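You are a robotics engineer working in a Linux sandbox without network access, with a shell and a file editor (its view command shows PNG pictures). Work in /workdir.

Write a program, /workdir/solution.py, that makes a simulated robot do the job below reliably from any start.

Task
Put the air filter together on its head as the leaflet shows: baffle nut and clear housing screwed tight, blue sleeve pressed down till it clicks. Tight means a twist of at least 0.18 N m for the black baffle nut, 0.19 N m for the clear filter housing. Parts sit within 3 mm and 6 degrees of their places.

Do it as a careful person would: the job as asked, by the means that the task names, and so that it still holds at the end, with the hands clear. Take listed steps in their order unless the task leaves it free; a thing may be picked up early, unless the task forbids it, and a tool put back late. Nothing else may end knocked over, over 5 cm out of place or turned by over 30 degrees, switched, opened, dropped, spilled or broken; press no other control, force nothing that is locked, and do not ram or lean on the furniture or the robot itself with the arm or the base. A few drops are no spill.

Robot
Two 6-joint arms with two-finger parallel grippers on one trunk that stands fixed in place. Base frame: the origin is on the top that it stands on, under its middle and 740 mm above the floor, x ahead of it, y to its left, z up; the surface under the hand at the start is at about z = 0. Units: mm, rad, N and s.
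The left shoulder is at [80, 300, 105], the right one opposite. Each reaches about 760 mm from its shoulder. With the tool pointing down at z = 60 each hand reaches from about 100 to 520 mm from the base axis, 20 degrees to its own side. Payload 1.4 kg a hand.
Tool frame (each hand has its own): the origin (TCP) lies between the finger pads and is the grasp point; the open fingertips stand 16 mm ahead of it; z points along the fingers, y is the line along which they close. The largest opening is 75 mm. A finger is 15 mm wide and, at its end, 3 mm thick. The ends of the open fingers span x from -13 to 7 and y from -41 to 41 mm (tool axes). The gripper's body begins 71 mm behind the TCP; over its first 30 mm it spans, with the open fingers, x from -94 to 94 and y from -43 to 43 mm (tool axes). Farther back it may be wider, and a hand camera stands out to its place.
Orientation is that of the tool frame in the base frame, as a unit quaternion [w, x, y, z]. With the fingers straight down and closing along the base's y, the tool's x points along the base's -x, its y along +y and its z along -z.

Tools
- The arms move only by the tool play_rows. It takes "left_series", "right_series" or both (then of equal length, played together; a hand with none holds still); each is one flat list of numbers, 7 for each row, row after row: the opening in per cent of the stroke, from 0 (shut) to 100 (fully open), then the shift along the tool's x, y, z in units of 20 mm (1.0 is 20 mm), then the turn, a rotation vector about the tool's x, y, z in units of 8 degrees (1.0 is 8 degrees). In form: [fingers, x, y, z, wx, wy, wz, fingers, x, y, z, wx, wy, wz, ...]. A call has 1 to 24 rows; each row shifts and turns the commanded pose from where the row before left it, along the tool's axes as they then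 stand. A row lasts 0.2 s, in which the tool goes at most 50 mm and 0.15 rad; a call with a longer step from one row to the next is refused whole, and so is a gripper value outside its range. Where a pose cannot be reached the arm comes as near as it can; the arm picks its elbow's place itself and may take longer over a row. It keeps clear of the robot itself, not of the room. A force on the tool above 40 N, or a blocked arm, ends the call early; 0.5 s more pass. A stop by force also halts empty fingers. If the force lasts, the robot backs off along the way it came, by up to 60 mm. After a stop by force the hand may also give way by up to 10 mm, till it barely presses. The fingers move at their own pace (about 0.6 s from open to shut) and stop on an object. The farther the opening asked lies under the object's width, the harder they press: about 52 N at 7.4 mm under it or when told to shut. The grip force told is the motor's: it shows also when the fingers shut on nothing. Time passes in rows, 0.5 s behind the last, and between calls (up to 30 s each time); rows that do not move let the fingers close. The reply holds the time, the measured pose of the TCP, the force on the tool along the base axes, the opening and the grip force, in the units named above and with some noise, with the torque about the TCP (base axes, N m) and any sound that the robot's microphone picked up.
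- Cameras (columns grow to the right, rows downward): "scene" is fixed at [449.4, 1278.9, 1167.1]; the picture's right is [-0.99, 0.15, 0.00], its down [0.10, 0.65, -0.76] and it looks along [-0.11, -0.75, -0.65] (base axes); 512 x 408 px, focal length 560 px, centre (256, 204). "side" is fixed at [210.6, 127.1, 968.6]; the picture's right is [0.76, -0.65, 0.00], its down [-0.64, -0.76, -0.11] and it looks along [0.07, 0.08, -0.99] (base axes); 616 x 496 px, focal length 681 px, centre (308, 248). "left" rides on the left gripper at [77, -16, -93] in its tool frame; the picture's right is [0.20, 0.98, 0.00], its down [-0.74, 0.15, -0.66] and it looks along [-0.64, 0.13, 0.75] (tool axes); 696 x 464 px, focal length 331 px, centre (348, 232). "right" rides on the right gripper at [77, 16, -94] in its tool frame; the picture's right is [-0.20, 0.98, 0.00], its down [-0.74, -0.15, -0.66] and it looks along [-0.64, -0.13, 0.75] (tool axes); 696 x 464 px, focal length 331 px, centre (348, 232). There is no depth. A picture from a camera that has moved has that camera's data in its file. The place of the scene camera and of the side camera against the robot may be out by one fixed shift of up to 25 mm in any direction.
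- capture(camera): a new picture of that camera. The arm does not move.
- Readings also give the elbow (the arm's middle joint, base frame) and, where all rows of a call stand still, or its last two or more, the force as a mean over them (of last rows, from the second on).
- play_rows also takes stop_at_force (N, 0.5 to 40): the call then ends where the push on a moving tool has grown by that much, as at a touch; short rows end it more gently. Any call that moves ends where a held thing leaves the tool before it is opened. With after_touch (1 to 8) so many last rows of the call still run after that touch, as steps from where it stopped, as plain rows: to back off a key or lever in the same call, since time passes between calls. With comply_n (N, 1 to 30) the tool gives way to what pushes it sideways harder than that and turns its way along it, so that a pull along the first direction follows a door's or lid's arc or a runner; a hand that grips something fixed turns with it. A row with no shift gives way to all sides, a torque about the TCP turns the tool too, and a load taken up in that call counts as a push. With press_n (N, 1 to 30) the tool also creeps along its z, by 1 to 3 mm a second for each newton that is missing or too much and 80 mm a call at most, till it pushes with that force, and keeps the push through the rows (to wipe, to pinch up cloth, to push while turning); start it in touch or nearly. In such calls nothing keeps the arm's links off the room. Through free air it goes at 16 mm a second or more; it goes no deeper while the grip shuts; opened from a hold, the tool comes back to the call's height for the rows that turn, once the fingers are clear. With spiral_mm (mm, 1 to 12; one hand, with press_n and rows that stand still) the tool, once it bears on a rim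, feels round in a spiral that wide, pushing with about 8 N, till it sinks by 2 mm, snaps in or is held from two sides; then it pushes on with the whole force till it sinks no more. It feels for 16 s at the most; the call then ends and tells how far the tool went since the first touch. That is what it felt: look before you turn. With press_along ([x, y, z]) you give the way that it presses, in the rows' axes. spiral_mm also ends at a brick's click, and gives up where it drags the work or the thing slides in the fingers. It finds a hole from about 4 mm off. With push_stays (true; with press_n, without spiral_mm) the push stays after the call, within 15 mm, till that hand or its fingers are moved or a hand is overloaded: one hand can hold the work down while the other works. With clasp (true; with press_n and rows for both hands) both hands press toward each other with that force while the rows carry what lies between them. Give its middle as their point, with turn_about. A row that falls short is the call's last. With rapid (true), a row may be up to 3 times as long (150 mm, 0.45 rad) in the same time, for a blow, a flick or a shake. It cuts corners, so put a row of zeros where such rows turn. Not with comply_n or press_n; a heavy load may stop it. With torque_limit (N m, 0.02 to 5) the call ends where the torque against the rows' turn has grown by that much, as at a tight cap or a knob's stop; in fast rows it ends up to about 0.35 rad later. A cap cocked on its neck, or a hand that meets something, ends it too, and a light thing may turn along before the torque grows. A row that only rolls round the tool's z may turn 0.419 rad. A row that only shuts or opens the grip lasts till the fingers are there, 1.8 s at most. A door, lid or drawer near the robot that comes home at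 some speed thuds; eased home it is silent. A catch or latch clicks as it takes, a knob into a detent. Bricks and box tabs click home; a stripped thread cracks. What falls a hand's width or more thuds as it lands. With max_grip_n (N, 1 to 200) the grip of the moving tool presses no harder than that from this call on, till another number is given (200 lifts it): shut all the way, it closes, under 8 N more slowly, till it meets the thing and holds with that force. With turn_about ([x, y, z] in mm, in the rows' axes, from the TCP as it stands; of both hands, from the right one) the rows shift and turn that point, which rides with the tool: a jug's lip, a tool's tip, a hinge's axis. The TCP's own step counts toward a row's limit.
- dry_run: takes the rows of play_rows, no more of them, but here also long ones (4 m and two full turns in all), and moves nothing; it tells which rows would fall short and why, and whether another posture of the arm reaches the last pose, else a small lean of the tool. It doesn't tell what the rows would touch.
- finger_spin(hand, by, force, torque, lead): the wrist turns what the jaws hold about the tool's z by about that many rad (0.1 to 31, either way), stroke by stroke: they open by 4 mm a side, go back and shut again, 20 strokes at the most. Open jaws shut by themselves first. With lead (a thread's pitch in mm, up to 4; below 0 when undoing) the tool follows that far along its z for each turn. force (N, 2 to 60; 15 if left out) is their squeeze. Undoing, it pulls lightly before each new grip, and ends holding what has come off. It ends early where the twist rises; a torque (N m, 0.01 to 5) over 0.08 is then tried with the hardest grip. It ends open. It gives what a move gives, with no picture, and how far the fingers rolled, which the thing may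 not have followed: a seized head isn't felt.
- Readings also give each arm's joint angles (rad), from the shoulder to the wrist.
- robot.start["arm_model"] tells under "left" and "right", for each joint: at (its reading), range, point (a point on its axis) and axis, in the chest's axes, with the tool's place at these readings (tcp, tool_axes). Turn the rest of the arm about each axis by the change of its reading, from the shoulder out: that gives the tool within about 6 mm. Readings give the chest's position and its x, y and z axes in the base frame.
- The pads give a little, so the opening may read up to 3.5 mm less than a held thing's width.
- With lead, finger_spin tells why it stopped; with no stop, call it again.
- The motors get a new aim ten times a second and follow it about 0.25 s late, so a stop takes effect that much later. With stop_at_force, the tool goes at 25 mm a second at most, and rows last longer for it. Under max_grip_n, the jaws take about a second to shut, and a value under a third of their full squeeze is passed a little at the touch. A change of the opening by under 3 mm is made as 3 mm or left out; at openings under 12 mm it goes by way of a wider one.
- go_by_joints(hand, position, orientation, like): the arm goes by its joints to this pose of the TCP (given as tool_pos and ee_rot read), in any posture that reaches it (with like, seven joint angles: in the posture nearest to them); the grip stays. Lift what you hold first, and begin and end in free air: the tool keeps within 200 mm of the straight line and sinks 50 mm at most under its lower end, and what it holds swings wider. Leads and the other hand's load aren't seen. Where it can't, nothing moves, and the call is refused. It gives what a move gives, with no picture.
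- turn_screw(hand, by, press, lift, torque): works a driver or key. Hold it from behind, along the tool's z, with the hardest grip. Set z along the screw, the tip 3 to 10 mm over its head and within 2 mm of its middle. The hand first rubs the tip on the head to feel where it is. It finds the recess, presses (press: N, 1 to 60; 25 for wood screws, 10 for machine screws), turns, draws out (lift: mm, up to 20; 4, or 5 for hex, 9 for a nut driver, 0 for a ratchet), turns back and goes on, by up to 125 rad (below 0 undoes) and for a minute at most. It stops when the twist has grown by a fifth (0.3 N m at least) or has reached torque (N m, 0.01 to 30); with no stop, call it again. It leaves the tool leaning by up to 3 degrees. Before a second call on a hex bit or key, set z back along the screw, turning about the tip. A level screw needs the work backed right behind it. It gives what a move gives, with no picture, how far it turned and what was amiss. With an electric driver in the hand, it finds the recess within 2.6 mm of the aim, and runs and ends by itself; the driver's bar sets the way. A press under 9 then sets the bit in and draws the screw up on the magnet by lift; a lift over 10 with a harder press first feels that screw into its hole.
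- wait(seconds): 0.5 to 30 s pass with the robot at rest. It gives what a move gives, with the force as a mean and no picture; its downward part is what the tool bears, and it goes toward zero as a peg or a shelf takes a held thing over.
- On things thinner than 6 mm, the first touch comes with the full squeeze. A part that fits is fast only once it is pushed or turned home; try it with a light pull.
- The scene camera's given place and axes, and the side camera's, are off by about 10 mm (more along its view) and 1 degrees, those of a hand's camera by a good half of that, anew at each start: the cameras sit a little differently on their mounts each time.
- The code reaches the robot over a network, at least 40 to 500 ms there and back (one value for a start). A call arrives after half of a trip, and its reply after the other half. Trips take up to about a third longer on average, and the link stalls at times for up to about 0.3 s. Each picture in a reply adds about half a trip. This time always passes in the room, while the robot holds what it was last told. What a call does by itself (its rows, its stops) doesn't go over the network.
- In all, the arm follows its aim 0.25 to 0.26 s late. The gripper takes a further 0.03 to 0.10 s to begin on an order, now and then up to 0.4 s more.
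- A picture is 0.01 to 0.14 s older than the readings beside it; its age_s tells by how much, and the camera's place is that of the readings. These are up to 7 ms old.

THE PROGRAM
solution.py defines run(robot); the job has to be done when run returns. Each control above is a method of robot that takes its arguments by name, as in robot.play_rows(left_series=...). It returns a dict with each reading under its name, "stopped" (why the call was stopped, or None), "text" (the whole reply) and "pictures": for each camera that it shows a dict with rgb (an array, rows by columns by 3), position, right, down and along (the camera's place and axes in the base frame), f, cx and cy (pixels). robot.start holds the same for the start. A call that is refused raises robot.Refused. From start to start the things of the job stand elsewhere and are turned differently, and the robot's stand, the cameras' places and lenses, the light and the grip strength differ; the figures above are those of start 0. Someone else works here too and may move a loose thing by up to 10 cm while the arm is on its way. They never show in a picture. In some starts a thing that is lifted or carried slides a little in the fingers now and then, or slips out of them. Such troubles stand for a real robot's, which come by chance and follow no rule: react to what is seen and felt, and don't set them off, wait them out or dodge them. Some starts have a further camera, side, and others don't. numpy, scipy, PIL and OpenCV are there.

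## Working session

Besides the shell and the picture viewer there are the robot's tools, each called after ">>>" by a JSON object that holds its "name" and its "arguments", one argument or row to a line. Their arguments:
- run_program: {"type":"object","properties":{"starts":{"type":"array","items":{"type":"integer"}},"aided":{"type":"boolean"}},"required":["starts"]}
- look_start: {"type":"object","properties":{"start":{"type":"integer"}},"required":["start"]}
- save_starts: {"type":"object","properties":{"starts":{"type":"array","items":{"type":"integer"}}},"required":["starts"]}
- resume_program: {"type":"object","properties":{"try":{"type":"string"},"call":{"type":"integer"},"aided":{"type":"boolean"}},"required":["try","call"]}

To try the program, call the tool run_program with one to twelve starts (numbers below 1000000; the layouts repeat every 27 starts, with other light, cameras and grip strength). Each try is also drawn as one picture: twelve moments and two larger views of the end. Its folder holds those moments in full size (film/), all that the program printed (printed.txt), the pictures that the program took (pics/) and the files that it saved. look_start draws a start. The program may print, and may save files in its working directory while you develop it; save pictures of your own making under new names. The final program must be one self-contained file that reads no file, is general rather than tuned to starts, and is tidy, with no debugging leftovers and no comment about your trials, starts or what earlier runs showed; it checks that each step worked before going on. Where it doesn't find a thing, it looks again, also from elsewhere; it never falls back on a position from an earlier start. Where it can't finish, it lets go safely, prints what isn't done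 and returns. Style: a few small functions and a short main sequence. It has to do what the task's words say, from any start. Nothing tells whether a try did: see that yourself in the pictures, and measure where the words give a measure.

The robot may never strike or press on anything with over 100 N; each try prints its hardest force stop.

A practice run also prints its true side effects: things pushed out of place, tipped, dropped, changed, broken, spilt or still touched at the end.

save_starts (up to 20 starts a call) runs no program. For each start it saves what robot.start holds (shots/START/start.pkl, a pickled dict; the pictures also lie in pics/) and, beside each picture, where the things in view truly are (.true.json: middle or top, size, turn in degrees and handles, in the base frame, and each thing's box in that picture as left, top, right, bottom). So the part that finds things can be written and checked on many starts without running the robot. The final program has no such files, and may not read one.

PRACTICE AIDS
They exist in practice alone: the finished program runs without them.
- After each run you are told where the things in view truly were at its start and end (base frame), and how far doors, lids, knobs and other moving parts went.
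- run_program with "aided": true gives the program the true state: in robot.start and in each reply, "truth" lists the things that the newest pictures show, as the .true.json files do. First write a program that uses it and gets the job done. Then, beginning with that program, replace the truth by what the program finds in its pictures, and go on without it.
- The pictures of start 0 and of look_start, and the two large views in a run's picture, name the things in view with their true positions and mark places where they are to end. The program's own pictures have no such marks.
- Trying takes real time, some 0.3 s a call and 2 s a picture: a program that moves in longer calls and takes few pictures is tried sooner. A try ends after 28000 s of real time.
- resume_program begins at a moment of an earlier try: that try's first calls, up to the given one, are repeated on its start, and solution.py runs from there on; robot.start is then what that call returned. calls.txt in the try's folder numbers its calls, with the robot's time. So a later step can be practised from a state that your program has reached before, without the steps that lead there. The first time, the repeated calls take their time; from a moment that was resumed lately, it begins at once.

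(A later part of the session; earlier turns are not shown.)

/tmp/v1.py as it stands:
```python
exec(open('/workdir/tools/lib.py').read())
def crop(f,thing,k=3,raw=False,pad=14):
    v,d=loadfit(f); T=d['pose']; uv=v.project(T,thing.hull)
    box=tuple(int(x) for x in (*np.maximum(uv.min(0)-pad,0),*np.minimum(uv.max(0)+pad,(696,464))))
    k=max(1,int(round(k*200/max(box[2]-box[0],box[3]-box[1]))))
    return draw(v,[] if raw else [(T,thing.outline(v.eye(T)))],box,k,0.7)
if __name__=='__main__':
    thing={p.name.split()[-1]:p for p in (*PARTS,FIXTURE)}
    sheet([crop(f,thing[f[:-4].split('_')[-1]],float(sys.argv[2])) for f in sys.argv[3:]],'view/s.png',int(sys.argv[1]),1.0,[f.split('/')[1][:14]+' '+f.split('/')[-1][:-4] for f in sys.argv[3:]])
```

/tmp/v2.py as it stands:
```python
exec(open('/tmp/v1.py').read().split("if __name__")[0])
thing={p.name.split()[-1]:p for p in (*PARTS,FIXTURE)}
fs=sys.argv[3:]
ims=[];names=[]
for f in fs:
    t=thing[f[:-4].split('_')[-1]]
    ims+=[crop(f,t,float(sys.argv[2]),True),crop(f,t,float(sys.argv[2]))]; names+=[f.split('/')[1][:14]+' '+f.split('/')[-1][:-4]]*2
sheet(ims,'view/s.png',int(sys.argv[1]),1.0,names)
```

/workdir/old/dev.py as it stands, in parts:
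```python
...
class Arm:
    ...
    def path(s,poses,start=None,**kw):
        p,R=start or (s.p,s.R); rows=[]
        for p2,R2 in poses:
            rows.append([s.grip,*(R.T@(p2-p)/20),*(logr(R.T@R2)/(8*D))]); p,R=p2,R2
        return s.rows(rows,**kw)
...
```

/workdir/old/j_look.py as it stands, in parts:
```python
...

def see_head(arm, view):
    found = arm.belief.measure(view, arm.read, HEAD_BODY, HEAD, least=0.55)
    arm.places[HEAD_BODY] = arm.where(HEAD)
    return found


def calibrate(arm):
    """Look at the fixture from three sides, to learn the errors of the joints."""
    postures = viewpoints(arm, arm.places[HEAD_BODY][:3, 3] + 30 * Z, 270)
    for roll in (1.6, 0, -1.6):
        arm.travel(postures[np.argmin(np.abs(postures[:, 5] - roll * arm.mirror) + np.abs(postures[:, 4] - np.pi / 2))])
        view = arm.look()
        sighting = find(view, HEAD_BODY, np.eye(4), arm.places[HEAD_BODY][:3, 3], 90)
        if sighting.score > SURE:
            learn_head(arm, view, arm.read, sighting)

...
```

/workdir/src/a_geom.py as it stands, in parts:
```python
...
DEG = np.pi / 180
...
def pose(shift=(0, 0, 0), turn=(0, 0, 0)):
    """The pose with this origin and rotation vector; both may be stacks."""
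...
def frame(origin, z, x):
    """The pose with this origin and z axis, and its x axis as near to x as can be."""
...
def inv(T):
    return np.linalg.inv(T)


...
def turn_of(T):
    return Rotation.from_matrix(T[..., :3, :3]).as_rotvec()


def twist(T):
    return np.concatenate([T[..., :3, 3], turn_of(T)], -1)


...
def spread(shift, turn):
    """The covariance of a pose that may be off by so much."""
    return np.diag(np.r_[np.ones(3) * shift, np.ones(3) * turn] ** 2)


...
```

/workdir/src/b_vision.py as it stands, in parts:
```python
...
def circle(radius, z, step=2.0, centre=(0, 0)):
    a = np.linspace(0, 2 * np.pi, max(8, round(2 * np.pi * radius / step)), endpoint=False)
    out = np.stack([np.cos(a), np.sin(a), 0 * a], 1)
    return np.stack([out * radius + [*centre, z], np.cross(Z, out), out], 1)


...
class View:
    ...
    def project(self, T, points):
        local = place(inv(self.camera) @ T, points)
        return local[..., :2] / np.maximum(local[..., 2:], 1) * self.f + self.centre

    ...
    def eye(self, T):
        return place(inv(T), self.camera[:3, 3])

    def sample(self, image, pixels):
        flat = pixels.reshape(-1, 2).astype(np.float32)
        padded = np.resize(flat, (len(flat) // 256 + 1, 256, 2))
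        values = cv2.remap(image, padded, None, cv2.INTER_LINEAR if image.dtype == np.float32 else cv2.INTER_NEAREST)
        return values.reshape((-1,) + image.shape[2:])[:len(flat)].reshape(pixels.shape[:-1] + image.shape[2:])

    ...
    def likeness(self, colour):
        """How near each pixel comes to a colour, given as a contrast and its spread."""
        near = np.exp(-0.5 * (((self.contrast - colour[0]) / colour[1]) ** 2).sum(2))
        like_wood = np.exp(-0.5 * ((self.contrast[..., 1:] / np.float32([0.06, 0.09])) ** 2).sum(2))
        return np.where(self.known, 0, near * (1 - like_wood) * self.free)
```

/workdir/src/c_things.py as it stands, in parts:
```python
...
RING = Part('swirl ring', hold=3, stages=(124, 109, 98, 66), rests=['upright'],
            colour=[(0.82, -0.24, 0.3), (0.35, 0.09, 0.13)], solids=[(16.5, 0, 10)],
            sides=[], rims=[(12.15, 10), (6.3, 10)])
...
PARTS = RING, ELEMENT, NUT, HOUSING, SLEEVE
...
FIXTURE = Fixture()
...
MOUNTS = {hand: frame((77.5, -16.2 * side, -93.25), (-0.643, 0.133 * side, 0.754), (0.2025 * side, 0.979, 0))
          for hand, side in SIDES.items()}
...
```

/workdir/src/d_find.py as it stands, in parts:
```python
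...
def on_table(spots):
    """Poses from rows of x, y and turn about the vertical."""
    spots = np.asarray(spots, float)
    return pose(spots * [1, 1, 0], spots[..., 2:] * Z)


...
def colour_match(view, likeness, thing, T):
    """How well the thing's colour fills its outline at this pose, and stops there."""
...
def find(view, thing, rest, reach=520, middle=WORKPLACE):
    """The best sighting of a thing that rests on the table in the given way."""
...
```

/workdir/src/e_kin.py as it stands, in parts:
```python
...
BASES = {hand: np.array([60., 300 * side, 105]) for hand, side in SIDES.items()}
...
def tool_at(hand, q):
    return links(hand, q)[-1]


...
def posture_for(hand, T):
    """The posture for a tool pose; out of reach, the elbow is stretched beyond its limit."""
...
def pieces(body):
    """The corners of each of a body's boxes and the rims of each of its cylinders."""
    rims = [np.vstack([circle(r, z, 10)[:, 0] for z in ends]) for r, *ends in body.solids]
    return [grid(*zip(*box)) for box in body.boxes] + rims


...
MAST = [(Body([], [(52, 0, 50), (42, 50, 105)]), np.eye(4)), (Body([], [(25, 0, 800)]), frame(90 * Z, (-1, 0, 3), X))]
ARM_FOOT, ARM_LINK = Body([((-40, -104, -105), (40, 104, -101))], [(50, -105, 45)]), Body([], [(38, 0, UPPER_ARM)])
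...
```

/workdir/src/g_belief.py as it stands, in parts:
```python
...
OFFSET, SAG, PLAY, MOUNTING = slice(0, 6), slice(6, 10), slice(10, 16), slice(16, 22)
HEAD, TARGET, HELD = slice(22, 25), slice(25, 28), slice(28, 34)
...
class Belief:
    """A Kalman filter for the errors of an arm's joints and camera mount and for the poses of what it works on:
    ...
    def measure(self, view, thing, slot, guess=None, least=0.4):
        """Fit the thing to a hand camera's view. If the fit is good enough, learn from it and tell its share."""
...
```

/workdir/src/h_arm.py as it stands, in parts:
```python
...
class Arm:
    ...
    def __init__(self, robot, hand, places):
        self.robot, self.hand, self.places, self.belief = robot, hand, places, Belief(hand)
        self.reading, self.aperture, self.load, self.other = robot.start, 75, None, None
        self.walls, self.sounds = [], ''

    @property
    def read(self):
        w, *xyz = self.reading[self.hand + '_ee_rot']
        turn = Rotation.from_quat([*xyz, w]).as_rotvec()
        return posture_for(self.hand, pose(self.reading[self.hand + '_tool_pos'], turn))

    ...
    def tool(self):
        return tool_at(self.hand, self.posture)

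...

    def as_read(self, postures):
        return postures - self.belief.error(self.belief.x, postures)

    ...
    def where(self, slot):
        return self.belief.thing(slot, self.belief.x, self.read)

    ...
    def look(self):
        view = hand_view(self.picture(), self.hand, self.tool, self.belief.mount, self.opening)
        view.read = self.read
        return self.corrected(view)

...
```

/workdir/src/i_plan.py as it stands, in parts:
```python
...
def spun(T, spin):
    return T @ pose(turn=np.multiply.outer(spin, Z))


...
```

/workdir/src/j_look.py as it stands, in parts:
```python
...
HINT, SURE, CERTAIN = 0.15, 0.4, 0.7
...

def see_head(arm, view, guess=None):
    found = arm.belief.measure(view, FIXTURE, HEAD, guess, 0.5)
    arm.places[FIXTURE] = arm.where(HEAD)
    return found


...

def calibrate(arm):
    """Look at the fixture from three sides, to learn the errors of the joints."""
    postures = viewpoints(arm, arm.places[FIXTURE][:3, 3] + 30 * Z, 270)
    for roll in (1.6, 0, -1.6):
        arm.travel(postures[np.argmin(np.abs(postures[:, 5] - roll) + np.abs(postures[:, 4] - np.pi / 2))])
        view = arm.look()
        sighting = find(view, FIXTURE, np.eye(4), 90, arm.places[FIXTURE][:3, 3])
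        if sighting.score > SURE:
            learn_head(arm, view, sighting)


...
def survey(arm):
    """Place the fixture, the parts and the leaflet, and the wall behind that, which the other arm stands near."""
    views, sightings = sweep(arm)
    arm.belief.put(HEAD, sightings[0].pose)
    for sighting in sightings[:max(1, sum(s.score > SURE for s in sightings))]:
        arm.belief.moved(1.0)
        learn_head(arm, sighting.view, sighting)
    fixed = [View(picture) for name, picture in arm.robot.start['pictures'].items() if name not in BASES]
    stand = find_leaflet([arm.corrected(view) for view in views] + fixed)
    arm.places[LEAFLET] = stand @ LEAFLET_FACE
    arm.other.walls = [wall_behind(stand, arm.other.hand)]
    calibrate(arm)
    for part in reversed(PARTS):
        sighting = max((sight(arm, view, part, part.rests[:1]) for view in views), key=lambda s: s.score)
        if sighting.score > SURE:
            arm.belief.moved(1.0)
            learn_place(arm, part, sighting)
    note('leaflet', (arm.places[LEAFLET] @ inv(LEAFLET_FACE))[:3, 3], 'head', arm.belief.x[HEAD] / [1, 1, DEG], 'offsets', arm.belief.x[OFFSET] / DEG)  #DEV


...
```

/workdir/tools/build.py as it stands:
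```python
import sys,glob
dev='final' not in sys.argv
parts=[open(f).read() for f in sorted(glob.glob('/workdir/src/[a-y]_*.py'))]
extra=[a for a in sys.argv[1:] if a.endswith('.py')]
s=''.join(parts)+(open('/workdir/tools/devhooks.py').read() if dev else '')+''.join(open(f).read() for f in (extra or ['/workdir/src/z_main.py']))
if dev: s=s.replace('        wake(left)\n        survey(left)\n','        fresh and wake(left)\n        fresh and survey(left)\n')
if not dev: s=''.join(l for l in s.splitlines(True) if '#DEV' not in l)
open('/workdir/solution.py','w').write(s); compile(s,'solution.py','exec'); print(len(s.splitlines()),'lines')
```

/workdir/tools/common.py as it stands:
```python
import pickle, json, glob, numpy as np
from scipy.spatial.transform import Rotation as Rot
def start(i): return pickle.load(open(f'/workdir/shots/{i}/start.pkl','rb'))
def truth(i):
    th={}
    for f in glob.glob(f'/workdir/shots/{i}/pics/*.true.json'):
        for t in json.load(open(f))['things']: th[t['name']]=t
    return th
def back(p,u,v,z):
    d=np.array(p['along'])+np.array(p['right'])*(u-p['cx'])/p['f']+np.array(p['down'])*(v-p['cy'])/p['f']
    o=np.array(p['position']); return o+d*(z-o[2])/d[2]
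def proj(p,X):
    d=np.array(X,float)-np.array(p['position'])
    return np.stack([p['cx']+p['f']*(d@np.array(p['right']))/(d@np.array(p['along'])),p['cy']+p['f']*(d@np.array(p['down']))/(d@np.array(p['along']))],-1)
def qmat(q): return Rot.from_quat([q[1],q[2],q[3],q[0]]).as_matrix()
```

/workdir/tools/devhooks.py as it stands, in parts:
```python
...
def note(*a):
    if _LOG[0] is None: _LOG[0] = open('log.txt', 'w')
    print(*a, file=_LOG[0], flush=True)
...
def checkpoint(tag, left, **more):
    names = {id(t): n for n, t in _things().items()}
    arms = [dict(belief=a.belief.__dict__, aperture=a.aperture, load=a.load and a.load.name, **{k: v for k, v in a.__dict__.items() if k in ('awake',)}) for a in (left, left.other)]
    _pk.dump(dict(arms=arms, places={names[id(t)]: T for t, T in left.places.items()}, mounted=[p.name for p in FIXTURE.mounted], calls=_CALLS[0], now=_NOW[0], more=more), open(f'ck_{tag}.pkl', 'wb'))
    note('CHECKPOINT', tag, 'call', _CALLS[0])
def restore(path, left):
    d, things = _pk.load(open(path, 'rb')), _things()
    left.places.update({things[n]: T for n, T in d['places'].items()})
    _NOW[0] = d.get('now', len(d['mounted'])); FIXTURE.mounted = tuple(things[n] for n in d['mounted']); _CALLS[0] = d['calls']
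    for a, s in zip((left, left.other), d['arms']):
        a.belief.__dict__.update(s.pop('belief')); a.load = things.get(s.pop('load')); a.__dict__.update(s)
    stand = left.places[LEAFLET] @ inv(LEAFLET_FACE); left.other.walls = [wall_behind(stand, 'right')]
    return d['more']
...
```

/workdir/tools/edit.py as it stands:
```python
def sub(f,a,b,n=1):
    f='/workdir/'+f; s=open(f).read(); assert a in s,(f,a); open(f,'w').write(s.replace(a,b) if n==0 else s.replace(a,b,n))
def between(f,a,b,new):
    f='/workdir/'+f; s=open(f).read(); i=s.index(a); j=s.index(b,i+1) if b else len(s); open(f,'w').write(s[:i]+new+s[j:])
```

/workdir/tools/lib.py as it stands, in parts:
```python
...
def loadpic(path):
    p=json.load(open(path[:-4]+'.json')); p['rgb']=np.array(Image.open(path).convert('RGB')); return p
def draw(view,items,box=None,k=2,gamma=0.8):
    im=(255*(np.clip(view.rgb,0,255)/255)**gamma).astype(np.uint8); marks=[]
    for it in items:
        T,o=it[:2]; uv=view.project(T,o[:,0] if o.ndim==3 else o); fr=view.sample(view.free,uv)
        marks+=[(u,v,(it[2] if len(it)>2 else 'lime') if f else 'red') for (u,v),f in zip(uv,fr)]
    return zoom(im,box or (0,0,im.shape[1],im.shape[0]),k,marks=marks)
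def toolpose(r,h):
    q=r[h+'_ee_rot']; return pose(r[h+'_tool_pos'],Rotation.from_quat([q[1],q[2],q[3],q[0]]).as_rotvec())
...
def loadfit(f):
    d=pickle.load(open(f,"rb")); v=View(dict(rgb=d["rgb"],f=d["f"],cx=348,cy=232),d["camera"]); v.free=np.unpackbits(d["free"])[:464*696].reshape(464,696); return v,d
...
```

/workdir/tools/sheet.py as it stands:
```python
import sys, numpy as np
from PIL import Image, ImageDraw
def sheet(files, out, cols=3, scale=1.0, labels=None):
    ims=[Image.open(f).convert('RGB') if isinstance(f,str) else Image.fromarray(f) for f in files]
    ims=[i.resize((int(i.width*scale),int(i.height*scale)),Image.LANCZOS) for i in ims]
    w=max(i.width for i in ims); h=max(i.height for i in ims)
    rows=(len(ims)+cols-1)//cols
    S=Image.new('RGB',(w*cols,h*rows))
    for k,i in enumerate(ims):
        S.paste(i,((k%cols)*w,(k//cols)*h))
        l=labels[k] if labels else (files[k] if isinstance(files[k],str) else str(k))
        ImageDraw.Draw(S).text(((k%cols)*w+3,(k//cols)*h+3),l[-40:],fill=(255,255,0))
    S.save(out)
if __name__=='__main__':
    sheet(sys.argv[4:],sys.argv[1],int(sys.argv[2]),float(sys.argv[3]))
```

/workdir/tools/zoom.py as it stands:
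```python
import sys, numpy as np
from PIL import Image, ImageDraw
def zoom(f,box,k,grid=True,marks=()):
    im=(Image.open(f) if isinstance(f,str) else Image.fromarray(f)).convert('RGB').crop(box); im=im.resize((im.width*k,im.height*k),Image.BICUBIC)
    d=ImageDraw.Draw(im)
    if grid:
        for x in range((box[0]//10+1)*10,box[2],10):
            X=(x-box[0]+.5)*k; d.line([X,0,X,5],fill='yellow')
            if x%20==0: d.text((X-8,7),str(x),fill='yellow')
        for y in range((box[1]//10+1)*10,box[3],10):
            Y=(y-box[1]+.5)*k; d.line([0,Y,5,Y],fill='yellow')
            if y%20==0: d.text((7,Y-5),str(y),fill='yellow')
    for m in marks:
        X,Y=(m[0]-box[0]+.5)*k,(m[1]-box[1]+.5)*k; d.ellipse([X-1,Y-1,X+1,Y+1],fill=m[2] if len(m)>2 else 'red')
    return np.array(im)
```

```bash
cd /workdir && cat > /tmp/a1.py <<'EOF'
exec(open('/workdir/tools/lib.py').read())
for n in (0,1,2,3,10):
    s=start(n); p=s['pictures']['left']; M=inv(toolpose(s,'left'))@frame(p['position'],p['along'],p['right']); print(n,twist(inv(MOUNTS['left'])@M)/[1,1,1,DEG,DEG,DEG], s['left_tool_pos'], s['left_ee_rot'])
for n in (307,334):
    d=glob.glob(f'runs/04*_start{n}')[0]; print(json.load(open(d+'/pics/000_left.json'))); print(sorted(glob.glob(d+'/pics/*.png'))[3:9])
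EOF
python3 /tmp/a1.py; head -5 runs/045_start334/log.txt; ls shots | tr '\n' ' '
```

```text
0 [-0.04  0.11  0.09 -0.03  0.01  0.02] [399.2, 297.6, 123.3] [0.004, -0.003, 1.0, -0.002]
1 [ 0.08 -0.01  0.1  -0.12 -0.01  0.12] [396.5, 297.4, 133.1] [-0.003, -0.003, 1.0, -0.002]
2 [ 0.09  0.01 -0.27 -0.04 -0.   -0.04] [398.9, 297.2, 129.9] [0.001, -0.002, 1.0, -0.003]
3 [-0.1   0.14  0.13  0.08  0.04 -0.  ] [398.2, 297.2, 134.2] [0.002, -0.002, 1.0, -0.002]
10 [-0.2  -0.17  0.23 -0.14  0.05  0.01] [399.7, 297.5, 116.8] [0.003, -0.003, 1.0, -0.003]
{'position': [321.7, 281.7, 209.5], 'right': [-0.2049, 0.9788, -0.0047], 'down': [0.7318, 0.1564, 0.6634], 'along': [0.65, 0.1325, -0.7483], 'f': 331.3, 'cx': 348.0, 'cy': 232.0, 'age_s': 0.033}
['runs/043_start307/pics/000_side.png', 'runs/043_start307/pics/003_left.png', 'runs/043_start307/pics/005_left.png', 'runs/043_start307/pics/008_left.png', 'runs/043_start307/pics/013_left.png', 'runs/043_start307/pics/015_left.png']
{'position': [321.6, 281.6, 209.4], 'right': [-0.2082, 0.9781, -0.006], 'down': [0.7323, 0.16, 0.6619], 'along': [0.6484, 0.1333, -0.7496], 'f': 331.3, 'cx': 348.0, 'cy': 232.0, 'age_s': 0.024}
['runs/045_start334/pics/000_side.png', 'runs/045_start334/pics/003_left.png', 'runs/045_start334/pics/005_left.png', 'runs/045_start334/pics/007_left.png', 'runs/045_start334/pics/013_left.png', 'runs/045_start334/pics/015_left.png']
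travel left [ 0.   -0.05  1.29  1.48  1.57  0.  ] 2 short 0
#1 t=2 l play_r5  [339.1 300.8 264.8]  F 2.8 0.1 2.8 M -0.03 -0.02 0.03 op 74.9 0.1  
#2 t=2 l play_r1 max_grip_n=60 [339.  300.8 264.9]  F 1.3 -0.3 0.1 M -0.04 -0.06 0.01 op 74.9 0.1  
#4 t=4 l play_r1 max_grip_n=60 [338.8 300.6 265.1]  F 1.8 0.5 1.4 M -0.05 -0.1 -0.04 op 51.8 0.1  
#6 t=5 l play_r1 max_grip_n=60 [338.9 301.3 265.1]  F 0.5 -0.3 -0.3 M 0.0 -0.12 0.04 op 28.2 0.1  
0 1 10 11 12 13 14 15 16 17 18 19 2 20 21 22 23 24 25 26 27 28 29 3 30 31 32 33 34 35 36 37 38 39 4 5 6 7 8 9 
```

```bash
cd /workdir && cat > /tmp/a2.py <<'EOF'
exec(open('/workdir/tools/lib.py').read())
import hashlib, os, re
from multiprocessing import Pool
TRUE={0:(252.5,122.5,45),1:(292,115,90),2:(323,122.3,45),3:(358.7,157.7,45),4:(358.7,157.7,45),5:(252.5,51.8,45),6:(358.7,157.7,45),7:(358.7,157.7,45),8:(288,87,45),9:(358.7,157.7,45),10:(288,157.8,45),11:(358.7,157.7,45),12:(358.7,157.7,45),13:(288,87,45),14:(323,122.3,45),15:(323,193,45),16:(358.7,157.7,45),17:(288,87,45),18:(358.7,157.7,45),19:(358.7,157.7,45),20:(358.7,157.7,45),21:(242,65,90),22:(288,87,45),23:(323,193,45),24:(358.7,157.7,45),25:(358.7,157.7,45),26:(415,8,0)}
def one(d):
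    n=int(d.split('start')[1]); pics={}
    for f in glob.glob(d+'/pics/*_left.png'):
        p=loadpic(f); pics[hashlib.md5(p['rgb'].tobytes()).hexdigest()]=(f,p)
    ck=pickle.load(open(d+'/ck_survey.pkl','rb')); mount=ck['arms'][0]['belief']['mount']
    dones=sorted(pickle.load(open(f,'rb'))['calls'] for f in glob.glob(d+'/ck_done_*.pkl'))
    out=[]
    for f in sorted(glob.glob(d+'/fits/*_head.pkl')):
        v,s=loadfit(f); k=hashlib.md5(s['rgb'].tobytes()).hexdigest()
        if k not in pics or s['share']<0.55: continue
        call=int(os.path.basename(f)[:3]); FIXTURE.mounted=PARTS[:sum(call>c for c in dones)]
        fit=v.fit(s['pose'],FIXTURE.outline,s['pose'],spread(20,5*DEG),(3,2,2,2))
        p=pics[k][1]; read=frame(p['position'],p['along'],p['right'])@inv(MOUNTS['left'])
        out.append(dict(call=call,read=read,rel=inv(v.camera)@fit.pose,doubt=fit.doubt,share=fit.share,yaw=np.arctan2(fit.pose[1,0],fit.pose[0,0])))
    return n,dict(mount=mount,views=out,true=TRUE[n%27])
if __name__=='__main__':
    with Pool(4) as P: D=dict(P.map(one,sorted(glob.glob('runs/04[345]_*'))))
    pickle.dump(D,open('/tmp/headviews.pkl','wb'))
    for n in (334,306):
        d=D[n]; x,y,a=d['true']; F=on_table([x,y,a*DEG]); print(n)
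        for v in d['views']:
            T=F@inv(v['rel'])@inv(d['mount']); print(v['call'],'%.2f'%v['share'],posture_for('left',v['read']),'dp',T[:3,3]-v['read'][:3,3],'rot',turn_of(T@inv(v['read']))/DEG,'dq',(posture_for('left',T)-posture_for('left',v['read']))/DEG)
EOF
nproc; time python3 /tmp/a2.py | sed -E 's/ +/ /g'
```

```text
2
334
19 0.84 [-0.62 -0.05 1.27 1.47 0.91 1.99] dp [ 10.13 -14.06 -15.93] rot [-5.44 6.17 1. ] dq [ 3.78 2.55 -0.48 2.45 0.91 6.03]
19 0.72 [-0.27 -0.03 1.23 1.49 0.91 2.04] dp [ 8.31 -4.54 -15.95] rot [-3.11 7.72 1.04] dq [ 1.32 4.52 -2.83 4.58 -0.04 3.25]
19 0.81 [-0.95 -0.04 1.25 1.5 0.94 1.97] dp [ 13.99 -24.01 -12.1 ] rot [-6.79 4.09 1.02] dq [5.8 0.38 0.77 2.01 1.76 8.15]
21 0.71 [ 0.6 -0.09 1.65 1.47 1.59 1.57] dp [ 7.44 18.16 -9.26] rot [3.72 6.98 1.75] dq [-4.63 5.67 -3.49 5.67 -0.69 -2.84]
23 0.80 [ 0.53 -0.19 1.72 1.43 1.52 -0.03] dp [ 2.29 14.59 -4.42] rot [3.44 7.9 1.38] dq [-4.05 6.26 -3.64 6.13 -1. -2.57]
25 0.72 [ 0.58 -0.41 1.9 1.29 1.54 -1.55] dp [ 2.76 17.74 -18.41] rot [3.3 7.83 1.5 ] dq [-5.61 5.53 -1.61 4.69 -2.21 -3.63]
27 0.78 [ 0.66 -0.3 1.88 1.24 1.47 -1.42] dp [ 3.28 22. -16.53] rot [3.82 7.52 1.42] dq [-5.83 5.22 -1.97 5.58 -2.15 -4.02]
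33 0.86 [ 1.9 -0.2 2.48 1.19 2.54 -0.95] dp [37.26 26.04 -1.46] rot [ 8.21 -1.81 2.11] dq [-11.57 -6.42 5.68 -4.7 2.61 -16.56]
75 0.69 [ 0.64 0.09 1.61 1.31 1.59 -0.06] dp [ 4.48 19.97 -3.72] rot [4.02 7.21 1.56] dq [-4.07 5.87 -4.91 7.23 -0.91 -2.46]
79 0.68 [ 0.65 0.09 1.63 1.31 1.59 -0.06] dp [ 5.37 20.93 -3.18] rot [4.1 7.18 1.68] dq [-4.34 5.88 -4.95 7.28 -0.91 -2.61]
91 0.77 [ 0.76 -0.2 1.81 1.21 1.7 -0.08] dp [ 5.45 23.25 -11.15] rot [4.61 7.01 1.37] dq [-5.71 4.83 -2.08 5.16 -2.13 -3.94]
111 0.73 [ 0.65 0.07 1.6 1.34 1.59 -0.05] dp [ 4.84 20.22 -3.77] rot [4. 7.21 1.61] dq [-4.28 5.8 -4.68 7.07 -1.01 -2.61]
123 0.70 [ 0.81 -0.15 1.69 1.31 1.74 -0.07] dp [ 5.76 23.03 -10.48] rot [5. 6.59 1.35] dq [-5.38 4.38 -1.78 5.03 -1.79 -3.77]
139 0.73 [ 0.65 0.06 1.63 1.32 1.6 -0.06] dp [ 3.16 18.84 -4.21] rot [4.68 6.95 1.45] dq [-3.5 5.81 -4.6 7.12 -0.35 -2.03]
141 0.75 [ 0.65 0.06 1.66 1.29 1.59 -0.06] dp [ 2.98 18.7 -4.16] rot [4.62 6.91 1.53] dq [-3.47 5.78 -4.57 7.08 -0.34 -1.92]
153 0.81 [ 0.83 -0.41 1.83 1.24 1.66 -0.92] dp [ 8.58 23.67 -19.16] rot [4.64 7.35 0.99] dq [-8.21 4.43 -0.84 4.67 -4.37 -5.96]
160 0.72 [ 0.38 -0.26 2.03 1.17 1.47 1.99] dp [ 2.71 11.81 -13.12] rot [2.54 7.98 1.4 ] dq [-3.04 6.84 -3.9 5.6 -0.58 -1.58]
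216 0.64 [ 0.77 -0.29 1.73 1.43 1.83 1.88] dp [ 6.85 23.31 -17.31] rot [4.32 6.72 1.27] dq [-6.77 3.67 -0.51 3.51 -2.29 -5.26]
273 0.69 [-0.6 0.1 2.3 1.5 0.58 0.4 ] dp [27.29 -6.68 13.66] rot [-4.88 6.81 1.65] dq [ 4.75 3.83 -4.57 1.92 -4.82 8.35]
278 0.65 [ 0.4 -0.25 2.06 1.14 1.48 2. ] dp [ 3.25 14.09 -13.05] rot [2.48 7.76 1.66] dq [-3.62 6.57 -3.66 5.41 -0.72 -1.89]
317 0.64 [ 0.75 -0.17 1.65 1.45 1.83 1.55] dp [ 5.9 23.51 -13.02] rot [4.35 6.71 1.43] dq [-5.85 3.98 -1.38 4.3 -1.65 -4.33]
362 0.76 [ 0.61 -0.37 1.89 1.15 1.54 -0.15] dp [ 2.37 17.07 -15.45] rot [3.92 7.59 1.15] dq [-4.81 5.55 -1.89 5. -2.12 -3.06]
367 0.72 [0.63 0.17 1.68 1.28 1.59 0.03] dp [ 6.18 19.67 0.38] rot [3.86 7.04 1.8 ] dq [-4.15 6.07 -5.74 7.64 -0.62 -2.37]
377 0.81 [ 0.56 -0.24 1.78 1.24 1.49 -0.19] dp [ 1.56 16.12 -11.18] rot [3.6 7.87 1.25] dq [-4.14 5.93 -3.04 5.97 -1.58 -2.54]
306
19 0.94 [-0.61 -0.04 1.26 1.48 0.92 2. ] dp [-11.11 12.68 8.24] rot [ 2.15 -2.39 1.89] dq [-3.35 -2.11 0.78 -0.75 -0.38 -1.82]
19 0.91 [-0.96 -0.04 1.26 1.48 0.93 1.99] dp [-14.49 13.77 8.91] rot [ 3.06 -1.4 1.72] dq [-3.95 -0.79 -0.77 -0.11 -0.53 -2.78]
19 0.85 [-0.26 -0.04 1.26 1.49 0.92 2. ] dp [-8.51 9.97 9.49] rot [ 0.9 -3.19 1.74] dq [-2.38 -3.11 1.72 -1.49 -0.31 -0.71]
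21 0.81 [0.34 0.06 1.55 1.42 1.5 1.6 ] dp [-2.38 -4.56 6.71] rot [-0.51 -5.16 1.85] dq [ 1.97 -4.82 3.89 -4.27 1.91 3.57]
23 0.90 [0.45 0.1 1.51 1.45 1.54 0.12] dp [-2.82 -5.81 3.09] rot [-1.48 -5.04 2.18] dq [ 1.65 -4.73 4.02 -4.55 1.41 3.67]
25 0.89 [ 0.51 -0.26 1.92 1.22 1.57 -1.62] dp [-6.36 -4.18 11.27] rot [-2.33 -4.73 2.35] dq [ 2.69 -4.64 2.2 -2.73 1.92 4.69]
39 0.79 [ 0.42 0.23 1.48 1.26 1.54 -0.09] dp [-4.76 -5.95 5.33] rot [-1.62 -5.27 2.13] dq [ 1.6 -5.58 5.64 -5.6 1.52 3.48]
50 0.86 [ 0.37 0.15 1.52 1.3 1.49 -0.05] dp [-3.65 -5.53 4.71] rot [-1.09 -5.12 1.95] dq [ 1.65 -5.16 4.8 -5.02 1.67 3.32]
65 0.78 [ 0.41 0.24 1.44 1.3 1.53 -0.09] dp [-4.46 -5.94 4.97] rot [-1.5 -5.34 2.12] dq [ 1.61 -5.59 5.74 -5.74 1.6 3.47]
67 0.79 [ 0.42 0.26 1.42 1.31 1.53 -0.09] dp [-4.57 -5.32 4.53] rot [-1.53 -5.38 2.22] dq [ 1.5 -5.73 6.02 -5.9 1.56 3.48]
78 0.80 [ 0.42 -0.11 1.77 1.1 1.53 -0.14] dp [-4.35 -5.12 10.04] rot [-1.78 -4.66 2.49] dq [ 1.94 -4.63 2.78 -3.23 2.15 3.88]
97 0.82 [0.42 0.22 1.5 1.24 1.6 0.12] dp [-3.93 -5.78 5.28] rot [-1.65 -5.54 2.21] dq [ 1.6 -5.56 5.62 -5.62 1.7 3.51]
99 0.81 [0.42 0.23 1.5 1.24 1.59 0.12] dp [-4.46 -6.76 5.14] rot [-1.6 -5.6 2.02] dq [ 1.8 -5.65 5.76 -5.74 1.72 3.53]
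112 0.86 [ 0.5 0. 1.54 1.36 1.52 -1.04] dp [-4.44 -3.04 8.52] rot [-2.83 -4.39 2.34] dq [ 1.03 -4.68 3.45 -4.13 0.65 3.33]
118 0.70 [0.35 0.3 1.47 1.49 1.67 1.74] dp [-0.32 -4.9 3.16] rot [-0.09 -5.83 1.45] dq [ 1.81 -4.93 5.14 -5.29 1.77 3.43]
188 0.79 [ 0.43 -0.05 1.61 1.37 1.73 1.62] dp [-3.58 -3.97 9.72] rot [-1.96 -5.72 1.97] dq [ 1.97 -5.34 4.04 -4.09 1.71 3.67]
245 0.78 [-0.18 -0.24 2.17 0.81 0.76 0.59] dp [-6.63 4.18 5.61] rot [ 1.45 -3.24 1.47] dq [-0.92 -4.71 2.17 -1.09 0.96 0.23]
250 0.68 [0.36 0.29 1.51 1.49 1.66 1.96] dp [ 0.14 -4.04 3.27] rot [-0.14 -5.84 1.58] dq [ 1.69 -4.9 5.1 -5.32 1.69 3.48]
286 0.74 [ 0.42 -0.01 1.58 1.39 1.71 1.54] dp [-3.69 -3.51 8.62] rot [-1.86 -5.86 2.02] dq [ 1.8 -5.66 4.59 -4.47 1.63 3.59]
327 0.83 [ 0.47 -0.07 1.73 1.13 1.57 -0.24] dp [-5.35 -6.53 9.56] rot [-2.22 -4.79 2.31] dq [ 2.14 -4.77 3.13 -3.56 1.96 4.01]
332 0.77 [0.41 0.48 1.27 1.47 1.54 0.01] dp [-3.64 -7.02 -0.49] rot [-0.4 -5.69 2. ] dq [ 1.78 -5.54 6.94 -6.8 1.83 3.85]
341 0.78 [0.44 0.2 1.39 1.41 1.59 0.08] dp [-3.83 -7.18 4.24] rot [-1.22 -5.17 2.36] dq [ 1.99 -4.84 4.66 -4.87 1.95 4.06]
real	0m40.299s
user	0m56.839s
sys	0m4.540s
```

```bash
cd /workdir && cat > /tmp/a3.py <<'EOF'
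exec(open('/workdir/tools/lib.py').read())
ims=[]
for f in ['runs/045_start334/fits/029_sight_ring.pkl']:
    v,d=loadfit(f)
    items=[(T,p,'lime') for b,T in MAST for p in pieces(b)]+[(d['pose'],RING.hull,'cyan'),(pose(BASES['right']),np.vstack(pieces(ARM_FOOT)),'yellow'),(pose(BASES['left']),np.vstack(pieces(ARM_FOOT)),'yellow')]
    im=draw(v,items,None,1.5); im.save('view/s.png') if hasattr(im,'save') else Image.fromarray(im).save('view/s.png')
EOF
python3 /tmp/a3.py
```

```text
Traceback (most recent call last):
  File "/tmp/a3.py", line 6, in <module>
    im=draw(v,items,None,1.5); im.save('view/s.png') if hasattr(im,'save') else Image.fromarray(im).save('view/s.png')
  File "<string>", line 16, in draw
  File "/workdir/tools/zoom.py", line 4, in zoom
    im=(Image.open(f) if isinstance(f,str) else Image.fromarray(f)).convert('RGB').crop(box); im=im.resize((im.width*k,im.height*k),Image.BICUBIC)
                                                                                                 ~~~~~~~~~^^^^^^^^^^^^^^^^^^^^^^^^^^^^^^^^^^^^^^^^
TypeError: 'float' object cannot be interpreted as an integer
```

View /workdir/view/s.png

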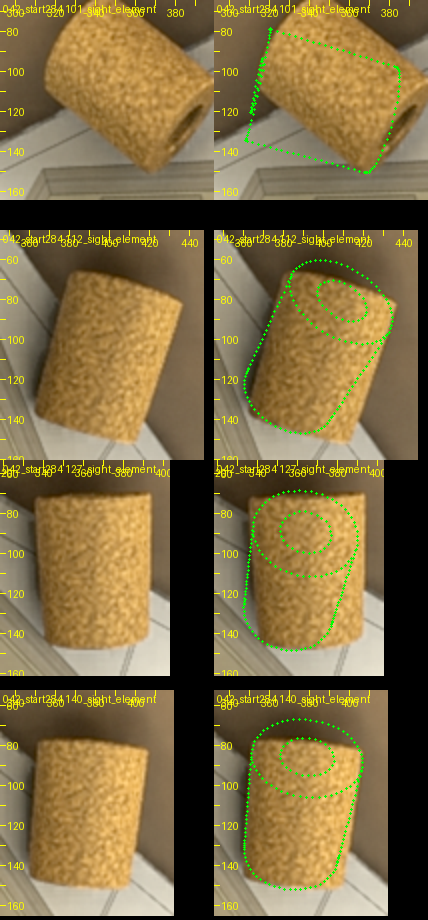

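```bash
cd /workdir && sed -i 's/None,1.5)/None,1)/' /tmp/a3.py && python3 /tmp/a3.py
```

```text
(no output)
```

View /workdir/view/s.png

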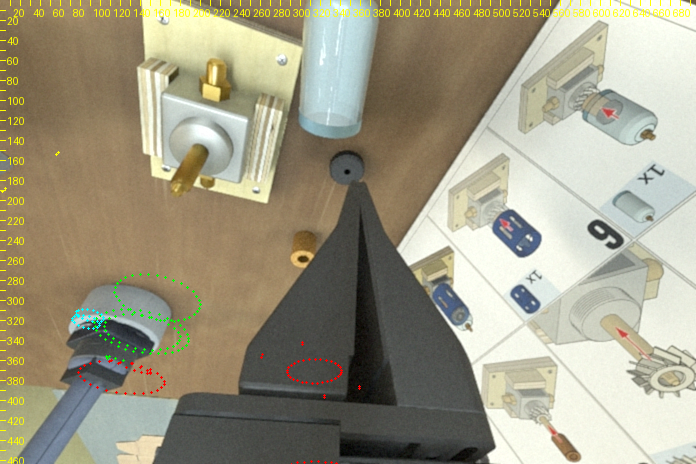

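```bash
cd /workdir && cat > /tmp/a4.py <<'EOF'
exec(open('/workdir/tools/lib.py').read())
D=pickle.load(open('/tmp/headviews.pkl','rb')); R=[]
for d in sorted(glob.glob('runs/04[34]_*'))+sorted(glob.glob('runs/045_*'))[:3]:
    n=int(d.split('start')[1]); row=[]
    for ck in ('survey','done_sleeve'):
        b=Belief('left'); b.__dict__.update(pickle.load(open(f'{d}/ck_{ck}.pkl','rb'))['arms'][0]['belief'])
        p=json.load(open(d+'/pics/000_left.json')); read=frame(p['position'],p['along'],p['right'])@inv(MOUNTS['left']); q=posture_for('left',read)
        x=b.x.copy(); x[PLAY]=0; c=read[:3,3]-b.tool(x,q)[:3,3]; x[SAG]=0; c0=read[:3,3]-b.tool(x,q)[:3,3]
        obs=np.array(D[n]['true'][:2])-b.x[HEAD][:2]; row+=[*obs,*c,*c0]
    R.append(row); print(n%27,np.array(row[:8]).round(0),np.array(row[8:]).round(0))
R=np.array(R)
for k in (0,8):
  for j in (2,5): e=R[:,k:k+2]-R[:,k+j:k+j+2]; print('obs sd',R[:,k:k+2].std(0),'resid mean',e.mean(0),'sd',e.std(0),'max',np.abs(e-e.mean(0)).max(0))
EOF
python3 /tmp/a4.py | sed -E 's/ +/ /g'
```

```text
6 [-4. -5. -3. -7. 1. -2. -7. -2.] [-3. -6. -2. -7. 1. -1. -7. -3.]
7 [11. -4. 11. -5. -2. 12. -5. -4.] [10. -5. 11. -6. -2. 12. -5. -4.]
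8 [ 8. -1. 8. -0. -1. 9. -0. -3.] [ 9. -1. 9. -1. -0. 9. -1. -2.]
9 [-23. 2. -22. -1. 0. -21. -1. -2.] [-24. 0. -22. -2. -1. -21. -2. -2.]
10 [36. 1. 35. 4. -1. 35. 4. -2.] [35. 1. 35. 3. -0. 36. 3. -3.]
11 [-2. 1. -1. 2. -0. -0. 2. -2.] [-2. 1. -1. 1. -0. -0. 1. -2.]
12 [-3. -1. -3. -1. -0. -2. -1. -3.] [-3. -2. -3. -1. 0. -2. -1. -3.]
13 [ 6. 4. 5. 3. 1. 6. 3. -1.] [ 6. 3. 6. 2. 1. 7. 2. -1.]
14 [-4. -5. -3. -6. 1. -2. -6. -2.] [-4. -6. -2. -6. -0. -1. -6. -2.]
15 [15. 2. 16. 2. -1. 16. 2. -3.] [15. 1. 16. 2. -1. 16. 2. -4.]
16 [-0. -4. 1. -6. 0. 2. -6. -2.] [ 0. -5. 3. -6. -1. 3. -6. -1.]
26 [ 4. 2. 3. 1. 0. 4. 1. -2.] [3. 1. 3. 0. 1. 4. 0. 1.]
17 [11. -2. 12. -3. -1. 13. -3. -3.] [11. -2. 13. -3. -1. 14. -3. -2.]
18 [ 5. 5. 4. 5. 0. 5. 5. -2.] [ 5. 5. 5. 5. -1. 6. 5. -3.]
19 [-8. -2. -8. -3. 0. -7. -3. -2.] [-7. -3. -7. -3. 0. -6. -3. -2.]
20 [ 3. -6. 4. -7. -1. 5. -7. -3.] [ 2. -6. 3. -8. -1. 4. -8. -3.]
21 [10. 7. 6. 13. 0. 6. 13. -2.] [ 9. 7. 6. 12. 1. 7. 12. -2.]
22 [ 2. 1. 2. 2. 1. 3. 2. -2.] [ 3. 0. 3. 1. -0. 4. 1. -1.]
23 [ 9. 1. 10. -0. -0. 11. -0. -3.] [ 9. -1. 11. -1. -1. 12. -1. -4.]
24 [16. 4. 16. 4. -1. 17. 4. -3.] [16. 4. 17. 3. -1. 18. 3. -3.]
25 [10. 0. 10. 0. 1. 11. 0. -2.] [10. -0. 11. -0. 0. 11. -0. -3.]
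0 [ 4. -2. 5. -5. 1. 6. -5. -2.] [ 4. -3. 6. -6. 0. 6. -6. -1.]
1 [-15. -3. -15. -2. -0. -14. -2. -2.] [-15. -2. -15. -2. 1. -14. -2. -3.]
2 [-0. 1. 0. 1. -0. 1. 1. -2.] [-1. 0. 0. 0. -0. 1. 0. -2.]
3 [-2. 2. -3. 2. -0. -1. 2. -3.] [-1. 1. -1. 1. -0. -1. 1. -3.]
4 [-6. -5. -5. -6. 0. -4. -6. -2.] [-6. -5. -5. -7. 0. -3. -7. -2.]
5 [ 3. 2. 3. 4. -1. 3. 4. -3.] [ 3. 2. 3. 3. 1. 4. 3. -3.]
obs sd [10.74 3.37] resid mean [-0.14 0.11] sd [1.12 1.68] max [4.14 5.82]
obs sd [10.74 3.37] resid mean [-1.04 0.11] sd [1.22 1.68] max [4.34 5.82]
obs sd [10.55 3.35] resid mean [-0.72 0.16] sd [1.07 1.58] max [3.73 5.89]
obs sd [10.55 3.35] resid mean [-1.47 0.16] sd [1.11 1.58] max [3.73 5.89]
```

```bash
cd /workdir && cp -r src old/src_ctx9 && grep -n "see_head" src/*.py && cat > /tmp/e1.py <<'EOF'
exec(open('/workdir/tools/edit.py').read())
sub('src/h_arm.py', """        self.walls, self.sounds = [], ''
""", """        self.walls, self.sounds, self.shift = [], '', np.zeros(3)
        self.first_read = self.read
""")
sub('src/h_arm.py', "pose(self.reading[self.hand + '_tool_pos'], turn))", "pose(self.reading[self.hand + '_tool_pos'] + self.shift, turn))")
sub('src/h_arm.py', '''    def as_read(self, postures):
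''', '''    def rebase(self):
        """Shift the arm's foot, and the fixture with it, so that the tool began at the place that was read."""
        miss = tool_at(self.hand, self.first_read) - self.belief.tool(self.belief.x, self.first_read)
        step = miss[:3, 3] * [1, 1, 0] - self.shift
        self.shift += step
        self.belief.x[HEAD] += step
        BASES[self.hand] += step

    def as_read(self, postures):
''')
between('src/j_look.py', 'def see_head(', 'def calibrate(', '''def see_head(arm, view):
    arm.belief.measure(view, FIXTURE, HEAD, least=0.5)
    arm.places[FIXTURE] = arm.where(HEAD)


def learn_head(arm, sighting):
    """Learn from a sighting of the fixture, which looks the same after half a turn, where it and the arm stand."""
    guess = spun(sighting.pose, np.pi * (sighting.pose[:3, 0] @ arm.where(HEAD)[:3, 0] < 0))
    arm.belief.measure(sighting.view, FIXTURE, HEAD, guess, 0.5)
    arm.rebase()
    arm.places[FIXTURE] = arm.where(HEAD)
    note('   head', arm.belief.x[HEAD] / [1, 1, DEG], 'shift', arm.shift)  #DEV


''')
sub('src/j_look.py', """        view = arm.look()
        sighting = find(view, FIXTURE, np.eye(4), 90, arm.places[FIXTURE][:3, 3])
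        if sighting.score > SURE:
            learn_head(arm, view, sighting)
""", """        sighting = find(arm.look(), FIXTURE, np.eye(4), 90, arm.places[FIXTURE][:3, 3])
        if sighting.score > SURE:
            learn_head(arm, sighting)
""")
sub('src/j_look.py', "learn_head(arm, sighting.view, sighting)", "learn_head(arm, sighting)")
sub('tools/devhooks.py', "if k in ('awake',)}", "if k in ('shift', 'first_read')}")
sub('tools/devhooks.py', "a.__dict__.update(s)\n", "a.__dict__.update(s); BASES[a.hand] += a.shift\n")
EOF
python3 /tmp/e1.py && python3 tools/build.py && grep -n "BASES" src/*.py | cut -c1-170
```

```text
src/j_look.py:43:def see_head(arm, view, guess=None):
src/j_look.py:50:    see_head(arm, view, spun(sighting.pose, np.pi * (sighting.pose[:3, 0] @ arm.where(HEAD)[:3, 0] < 0)))
src/j_look.py:182:    see_head(arm, view)
src/k_steps.py:159:        see_head(arm, view)
src/k_steps.py:245:    see_head(arm, arm.look())
1667 lines
src/e_kin.py:6:BASES = {hand: np.array([60., 300 * side, 105]) for hand, side in SIDES.items()}
src/e_kin.py:24:    upper = hinge(BASES[hand], 2, -q[0]) @ hinge(SHOULDER * X, 1, q[1])
src/e_kin.py:41:    w = T[..., :3, 3] - T[..., :3, :3] @ TOOL - BASES[hand]
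src/e_kin.py:112:                     gap(points[..., -len(carried):, :] - BASES[hand], ARM_FOOT)) - carried[:, 3]
src/h_arm.py:42:        BASES[self.hand] += step
src/h_arm.py:56:        arm = [(ARM_FOOT, pose(BASES[self.other.hand])), (ARM_LINK, upper), (ARM_LINK, fore), (ARM_HAND, tool)]
src/i_plan.py:80:    points = BASES[arm.hand] * [1, 1, 0] + np.column_stack([out * np.cos(swing), out * np.sin(swing), 0 * out])
src/i_plan.py:116:    far = np.linalg.norm((lanes[:, -1] - BASES[arm.hand])[:, :2], axis=1)
src/j_look.py:69:    own = [(ARM_FOOT, pose(BASES[arm.hand])), (ARM_LINK, links(arm.hand, view.read)[0])]
src/j_look.py:111:    arm = place(inv(stand), [BASES[hand], tool_at(hand, HIGH)[:3, 3]])
src/j_look.py:122:    fixed = [View(picture) for name, picture in arm.robot.start['pictures'].items() if name not in BASES]
```

```bash
cd /workdir && grep -E "sight swirl|confirm" runs/045_start334/log.txt | sed -E 's/ +/ /g' | sed -n 13,20p; for d in runs/04[345]_*; do echo -n "$(basename $d | cut -c10-):"; awk '/CHECKPOINT survey/{exit} /sight swirl/{if($4>m)m=$4} END{printf "%.2f ",m}' $d/log.txt; done; ls runs/045_start334/fits | grep sight_ring | tr '\n' ' '; f=$(ls runs/045_start334/fits/*sight_ring.pkl | tail -3); python3 /tmp/v2.py 3 2 $f
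```

```text
 sight swirl ring 0.38 [333.63 376.37 -3.08] 1.0
 sight swirl ring 0.33 [333.22 376.04 -4.44] 1.0
 sight swirl ring 0.34 [332.74 376.66 -3.49] 1.0
 sight swirl ring 0.35 [331.19 376.37 -3.15] 1.0
 sight swirl ring 0.00 1.0
 sight swirl ring 0.84 [332.08 378.09 -5.64] 1.0
 confirm 0.92 [332.07 376.16 -2.77]
 confirm 0.83 [236.21 -0.98 2.13]
303:0.94 304:0.85 305:0.89 306:0.93 307:0.89 308:0.68 309:0.80 310:0.89 311:0.85 312:0.77 313:0.91 323:0.80 314:0.86 315:0.77 316:0.86 317:0.50 318:0.81 319:0.89 320:0.65 321:0.96 322:0.89 324:0.87 325:0.94 326:0.87 327:0.87 328:0.75 329:0.65 330:0.93 331:0.84 332:0.60 333:0.87 334:0.31 335:0.81 336:0.71 337:0.95 338:0.92 029_sight_ring.pkl 035_sight_ring.pkl 037_sight_ring.pkl 039_sight_ring.pkl 041_sight_ring.pkl 043_sight_ring.pkl 045_sight_ring.pkl 047_sight_ring.pkl 049_sight_ring.pkl 051_sight_ring.pkl 053_sight_ring.pkl 056_sight_ring.pkl 058_sight_ring.pkl 061_sight_ring.pkl Traceback (most recent call last):
  File "/tmp/v2.py", line 7, in <module>
    ims+=[crop(f,t,float(sys.argv[2]),True),crop(f,t,float(sys.argv[2]))]; names+=[f.split('/')[1][:14]+' '+f.split('/')[-1][:-4]]*2
          ~~~~^^^^^^^^^^^^^^^^^^^^^^^^^^^^^
  File "<string>", line 3, in crop
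  File "/workdir/src/b_vision.py", line 77, in project
    local = place(inv(self.camera) @ T, points)
                  ~~~~~~~~~~~~~~~~~^~~
ValueError: matmul: Input operand 1 does not have enough dimensions (has 0, gufunc core with signature (n?,k),(k,m?)->(n?,m?) requires 1)
```

View /workdir/view/s.png

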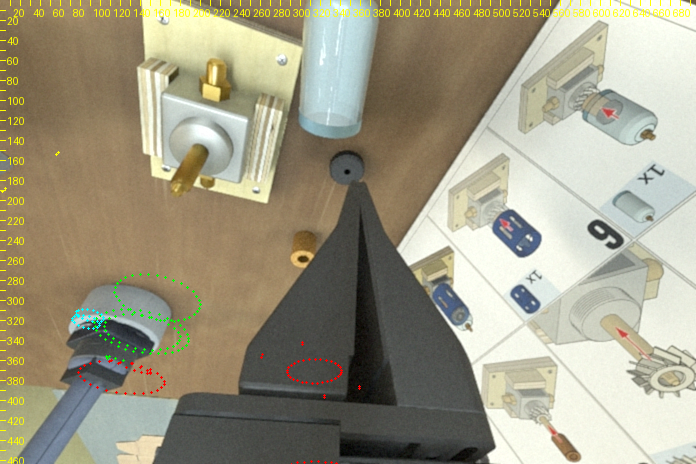

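```bash
cd /workdir && cat > /tmp/a5.py <<'EOF'
exec(open('/workdir/tools/lib.py').read())
for k in ('049','051','053','056','061'):
    v,d=loadfit(f'runs/045_start334/fits/{k}_sight_ring.pkl')
    if d['pose'] is None: print(k,None); continue
    fit=v.fit(d['pose'],RING.outline,d['pose'],spread(3,2*DEG),(3,2,2)); L=v.likeness(RING.colour)
    at=v.project(d['pose'],circle(9,10)[:,0])
    print(k,'%.2f share %.2f colour %.2f'%(d['share'],fit.share,colour_match(v,L,RING,d['pose'])),'contrast',np.median(v.sample(v.contrast,at),0),'rgb',np.median(v.sample(v.rgb,at),0))
EOF
python3 /tmp/a5.py; python3 /tmp/v2.py 4 3 runs/045_start334/fits/{049,051,053,061}_sight_ring.pkl
```

```text
049 0.33 share 0.46 colour 0.51 contrast [ 0.57 -0.16  0.27] rgb [254.59 254.77 254.79]
051 0.34 share 0.49 colour 0.51 contrast [ 0.61 -0.15  0.27] rgb [254.4  254.33 254.16]
053 0.35 share 0.49 colour 0.49 contrast [ 0.59 -0.15  0.27] rgb [254.38 254.64 254.36]
056 None
061 0.92 share 0.92 colour 0.82 contrast [ 0.96 -0.19  0.3 ] rgb [254.65 254.61 252.96]
```

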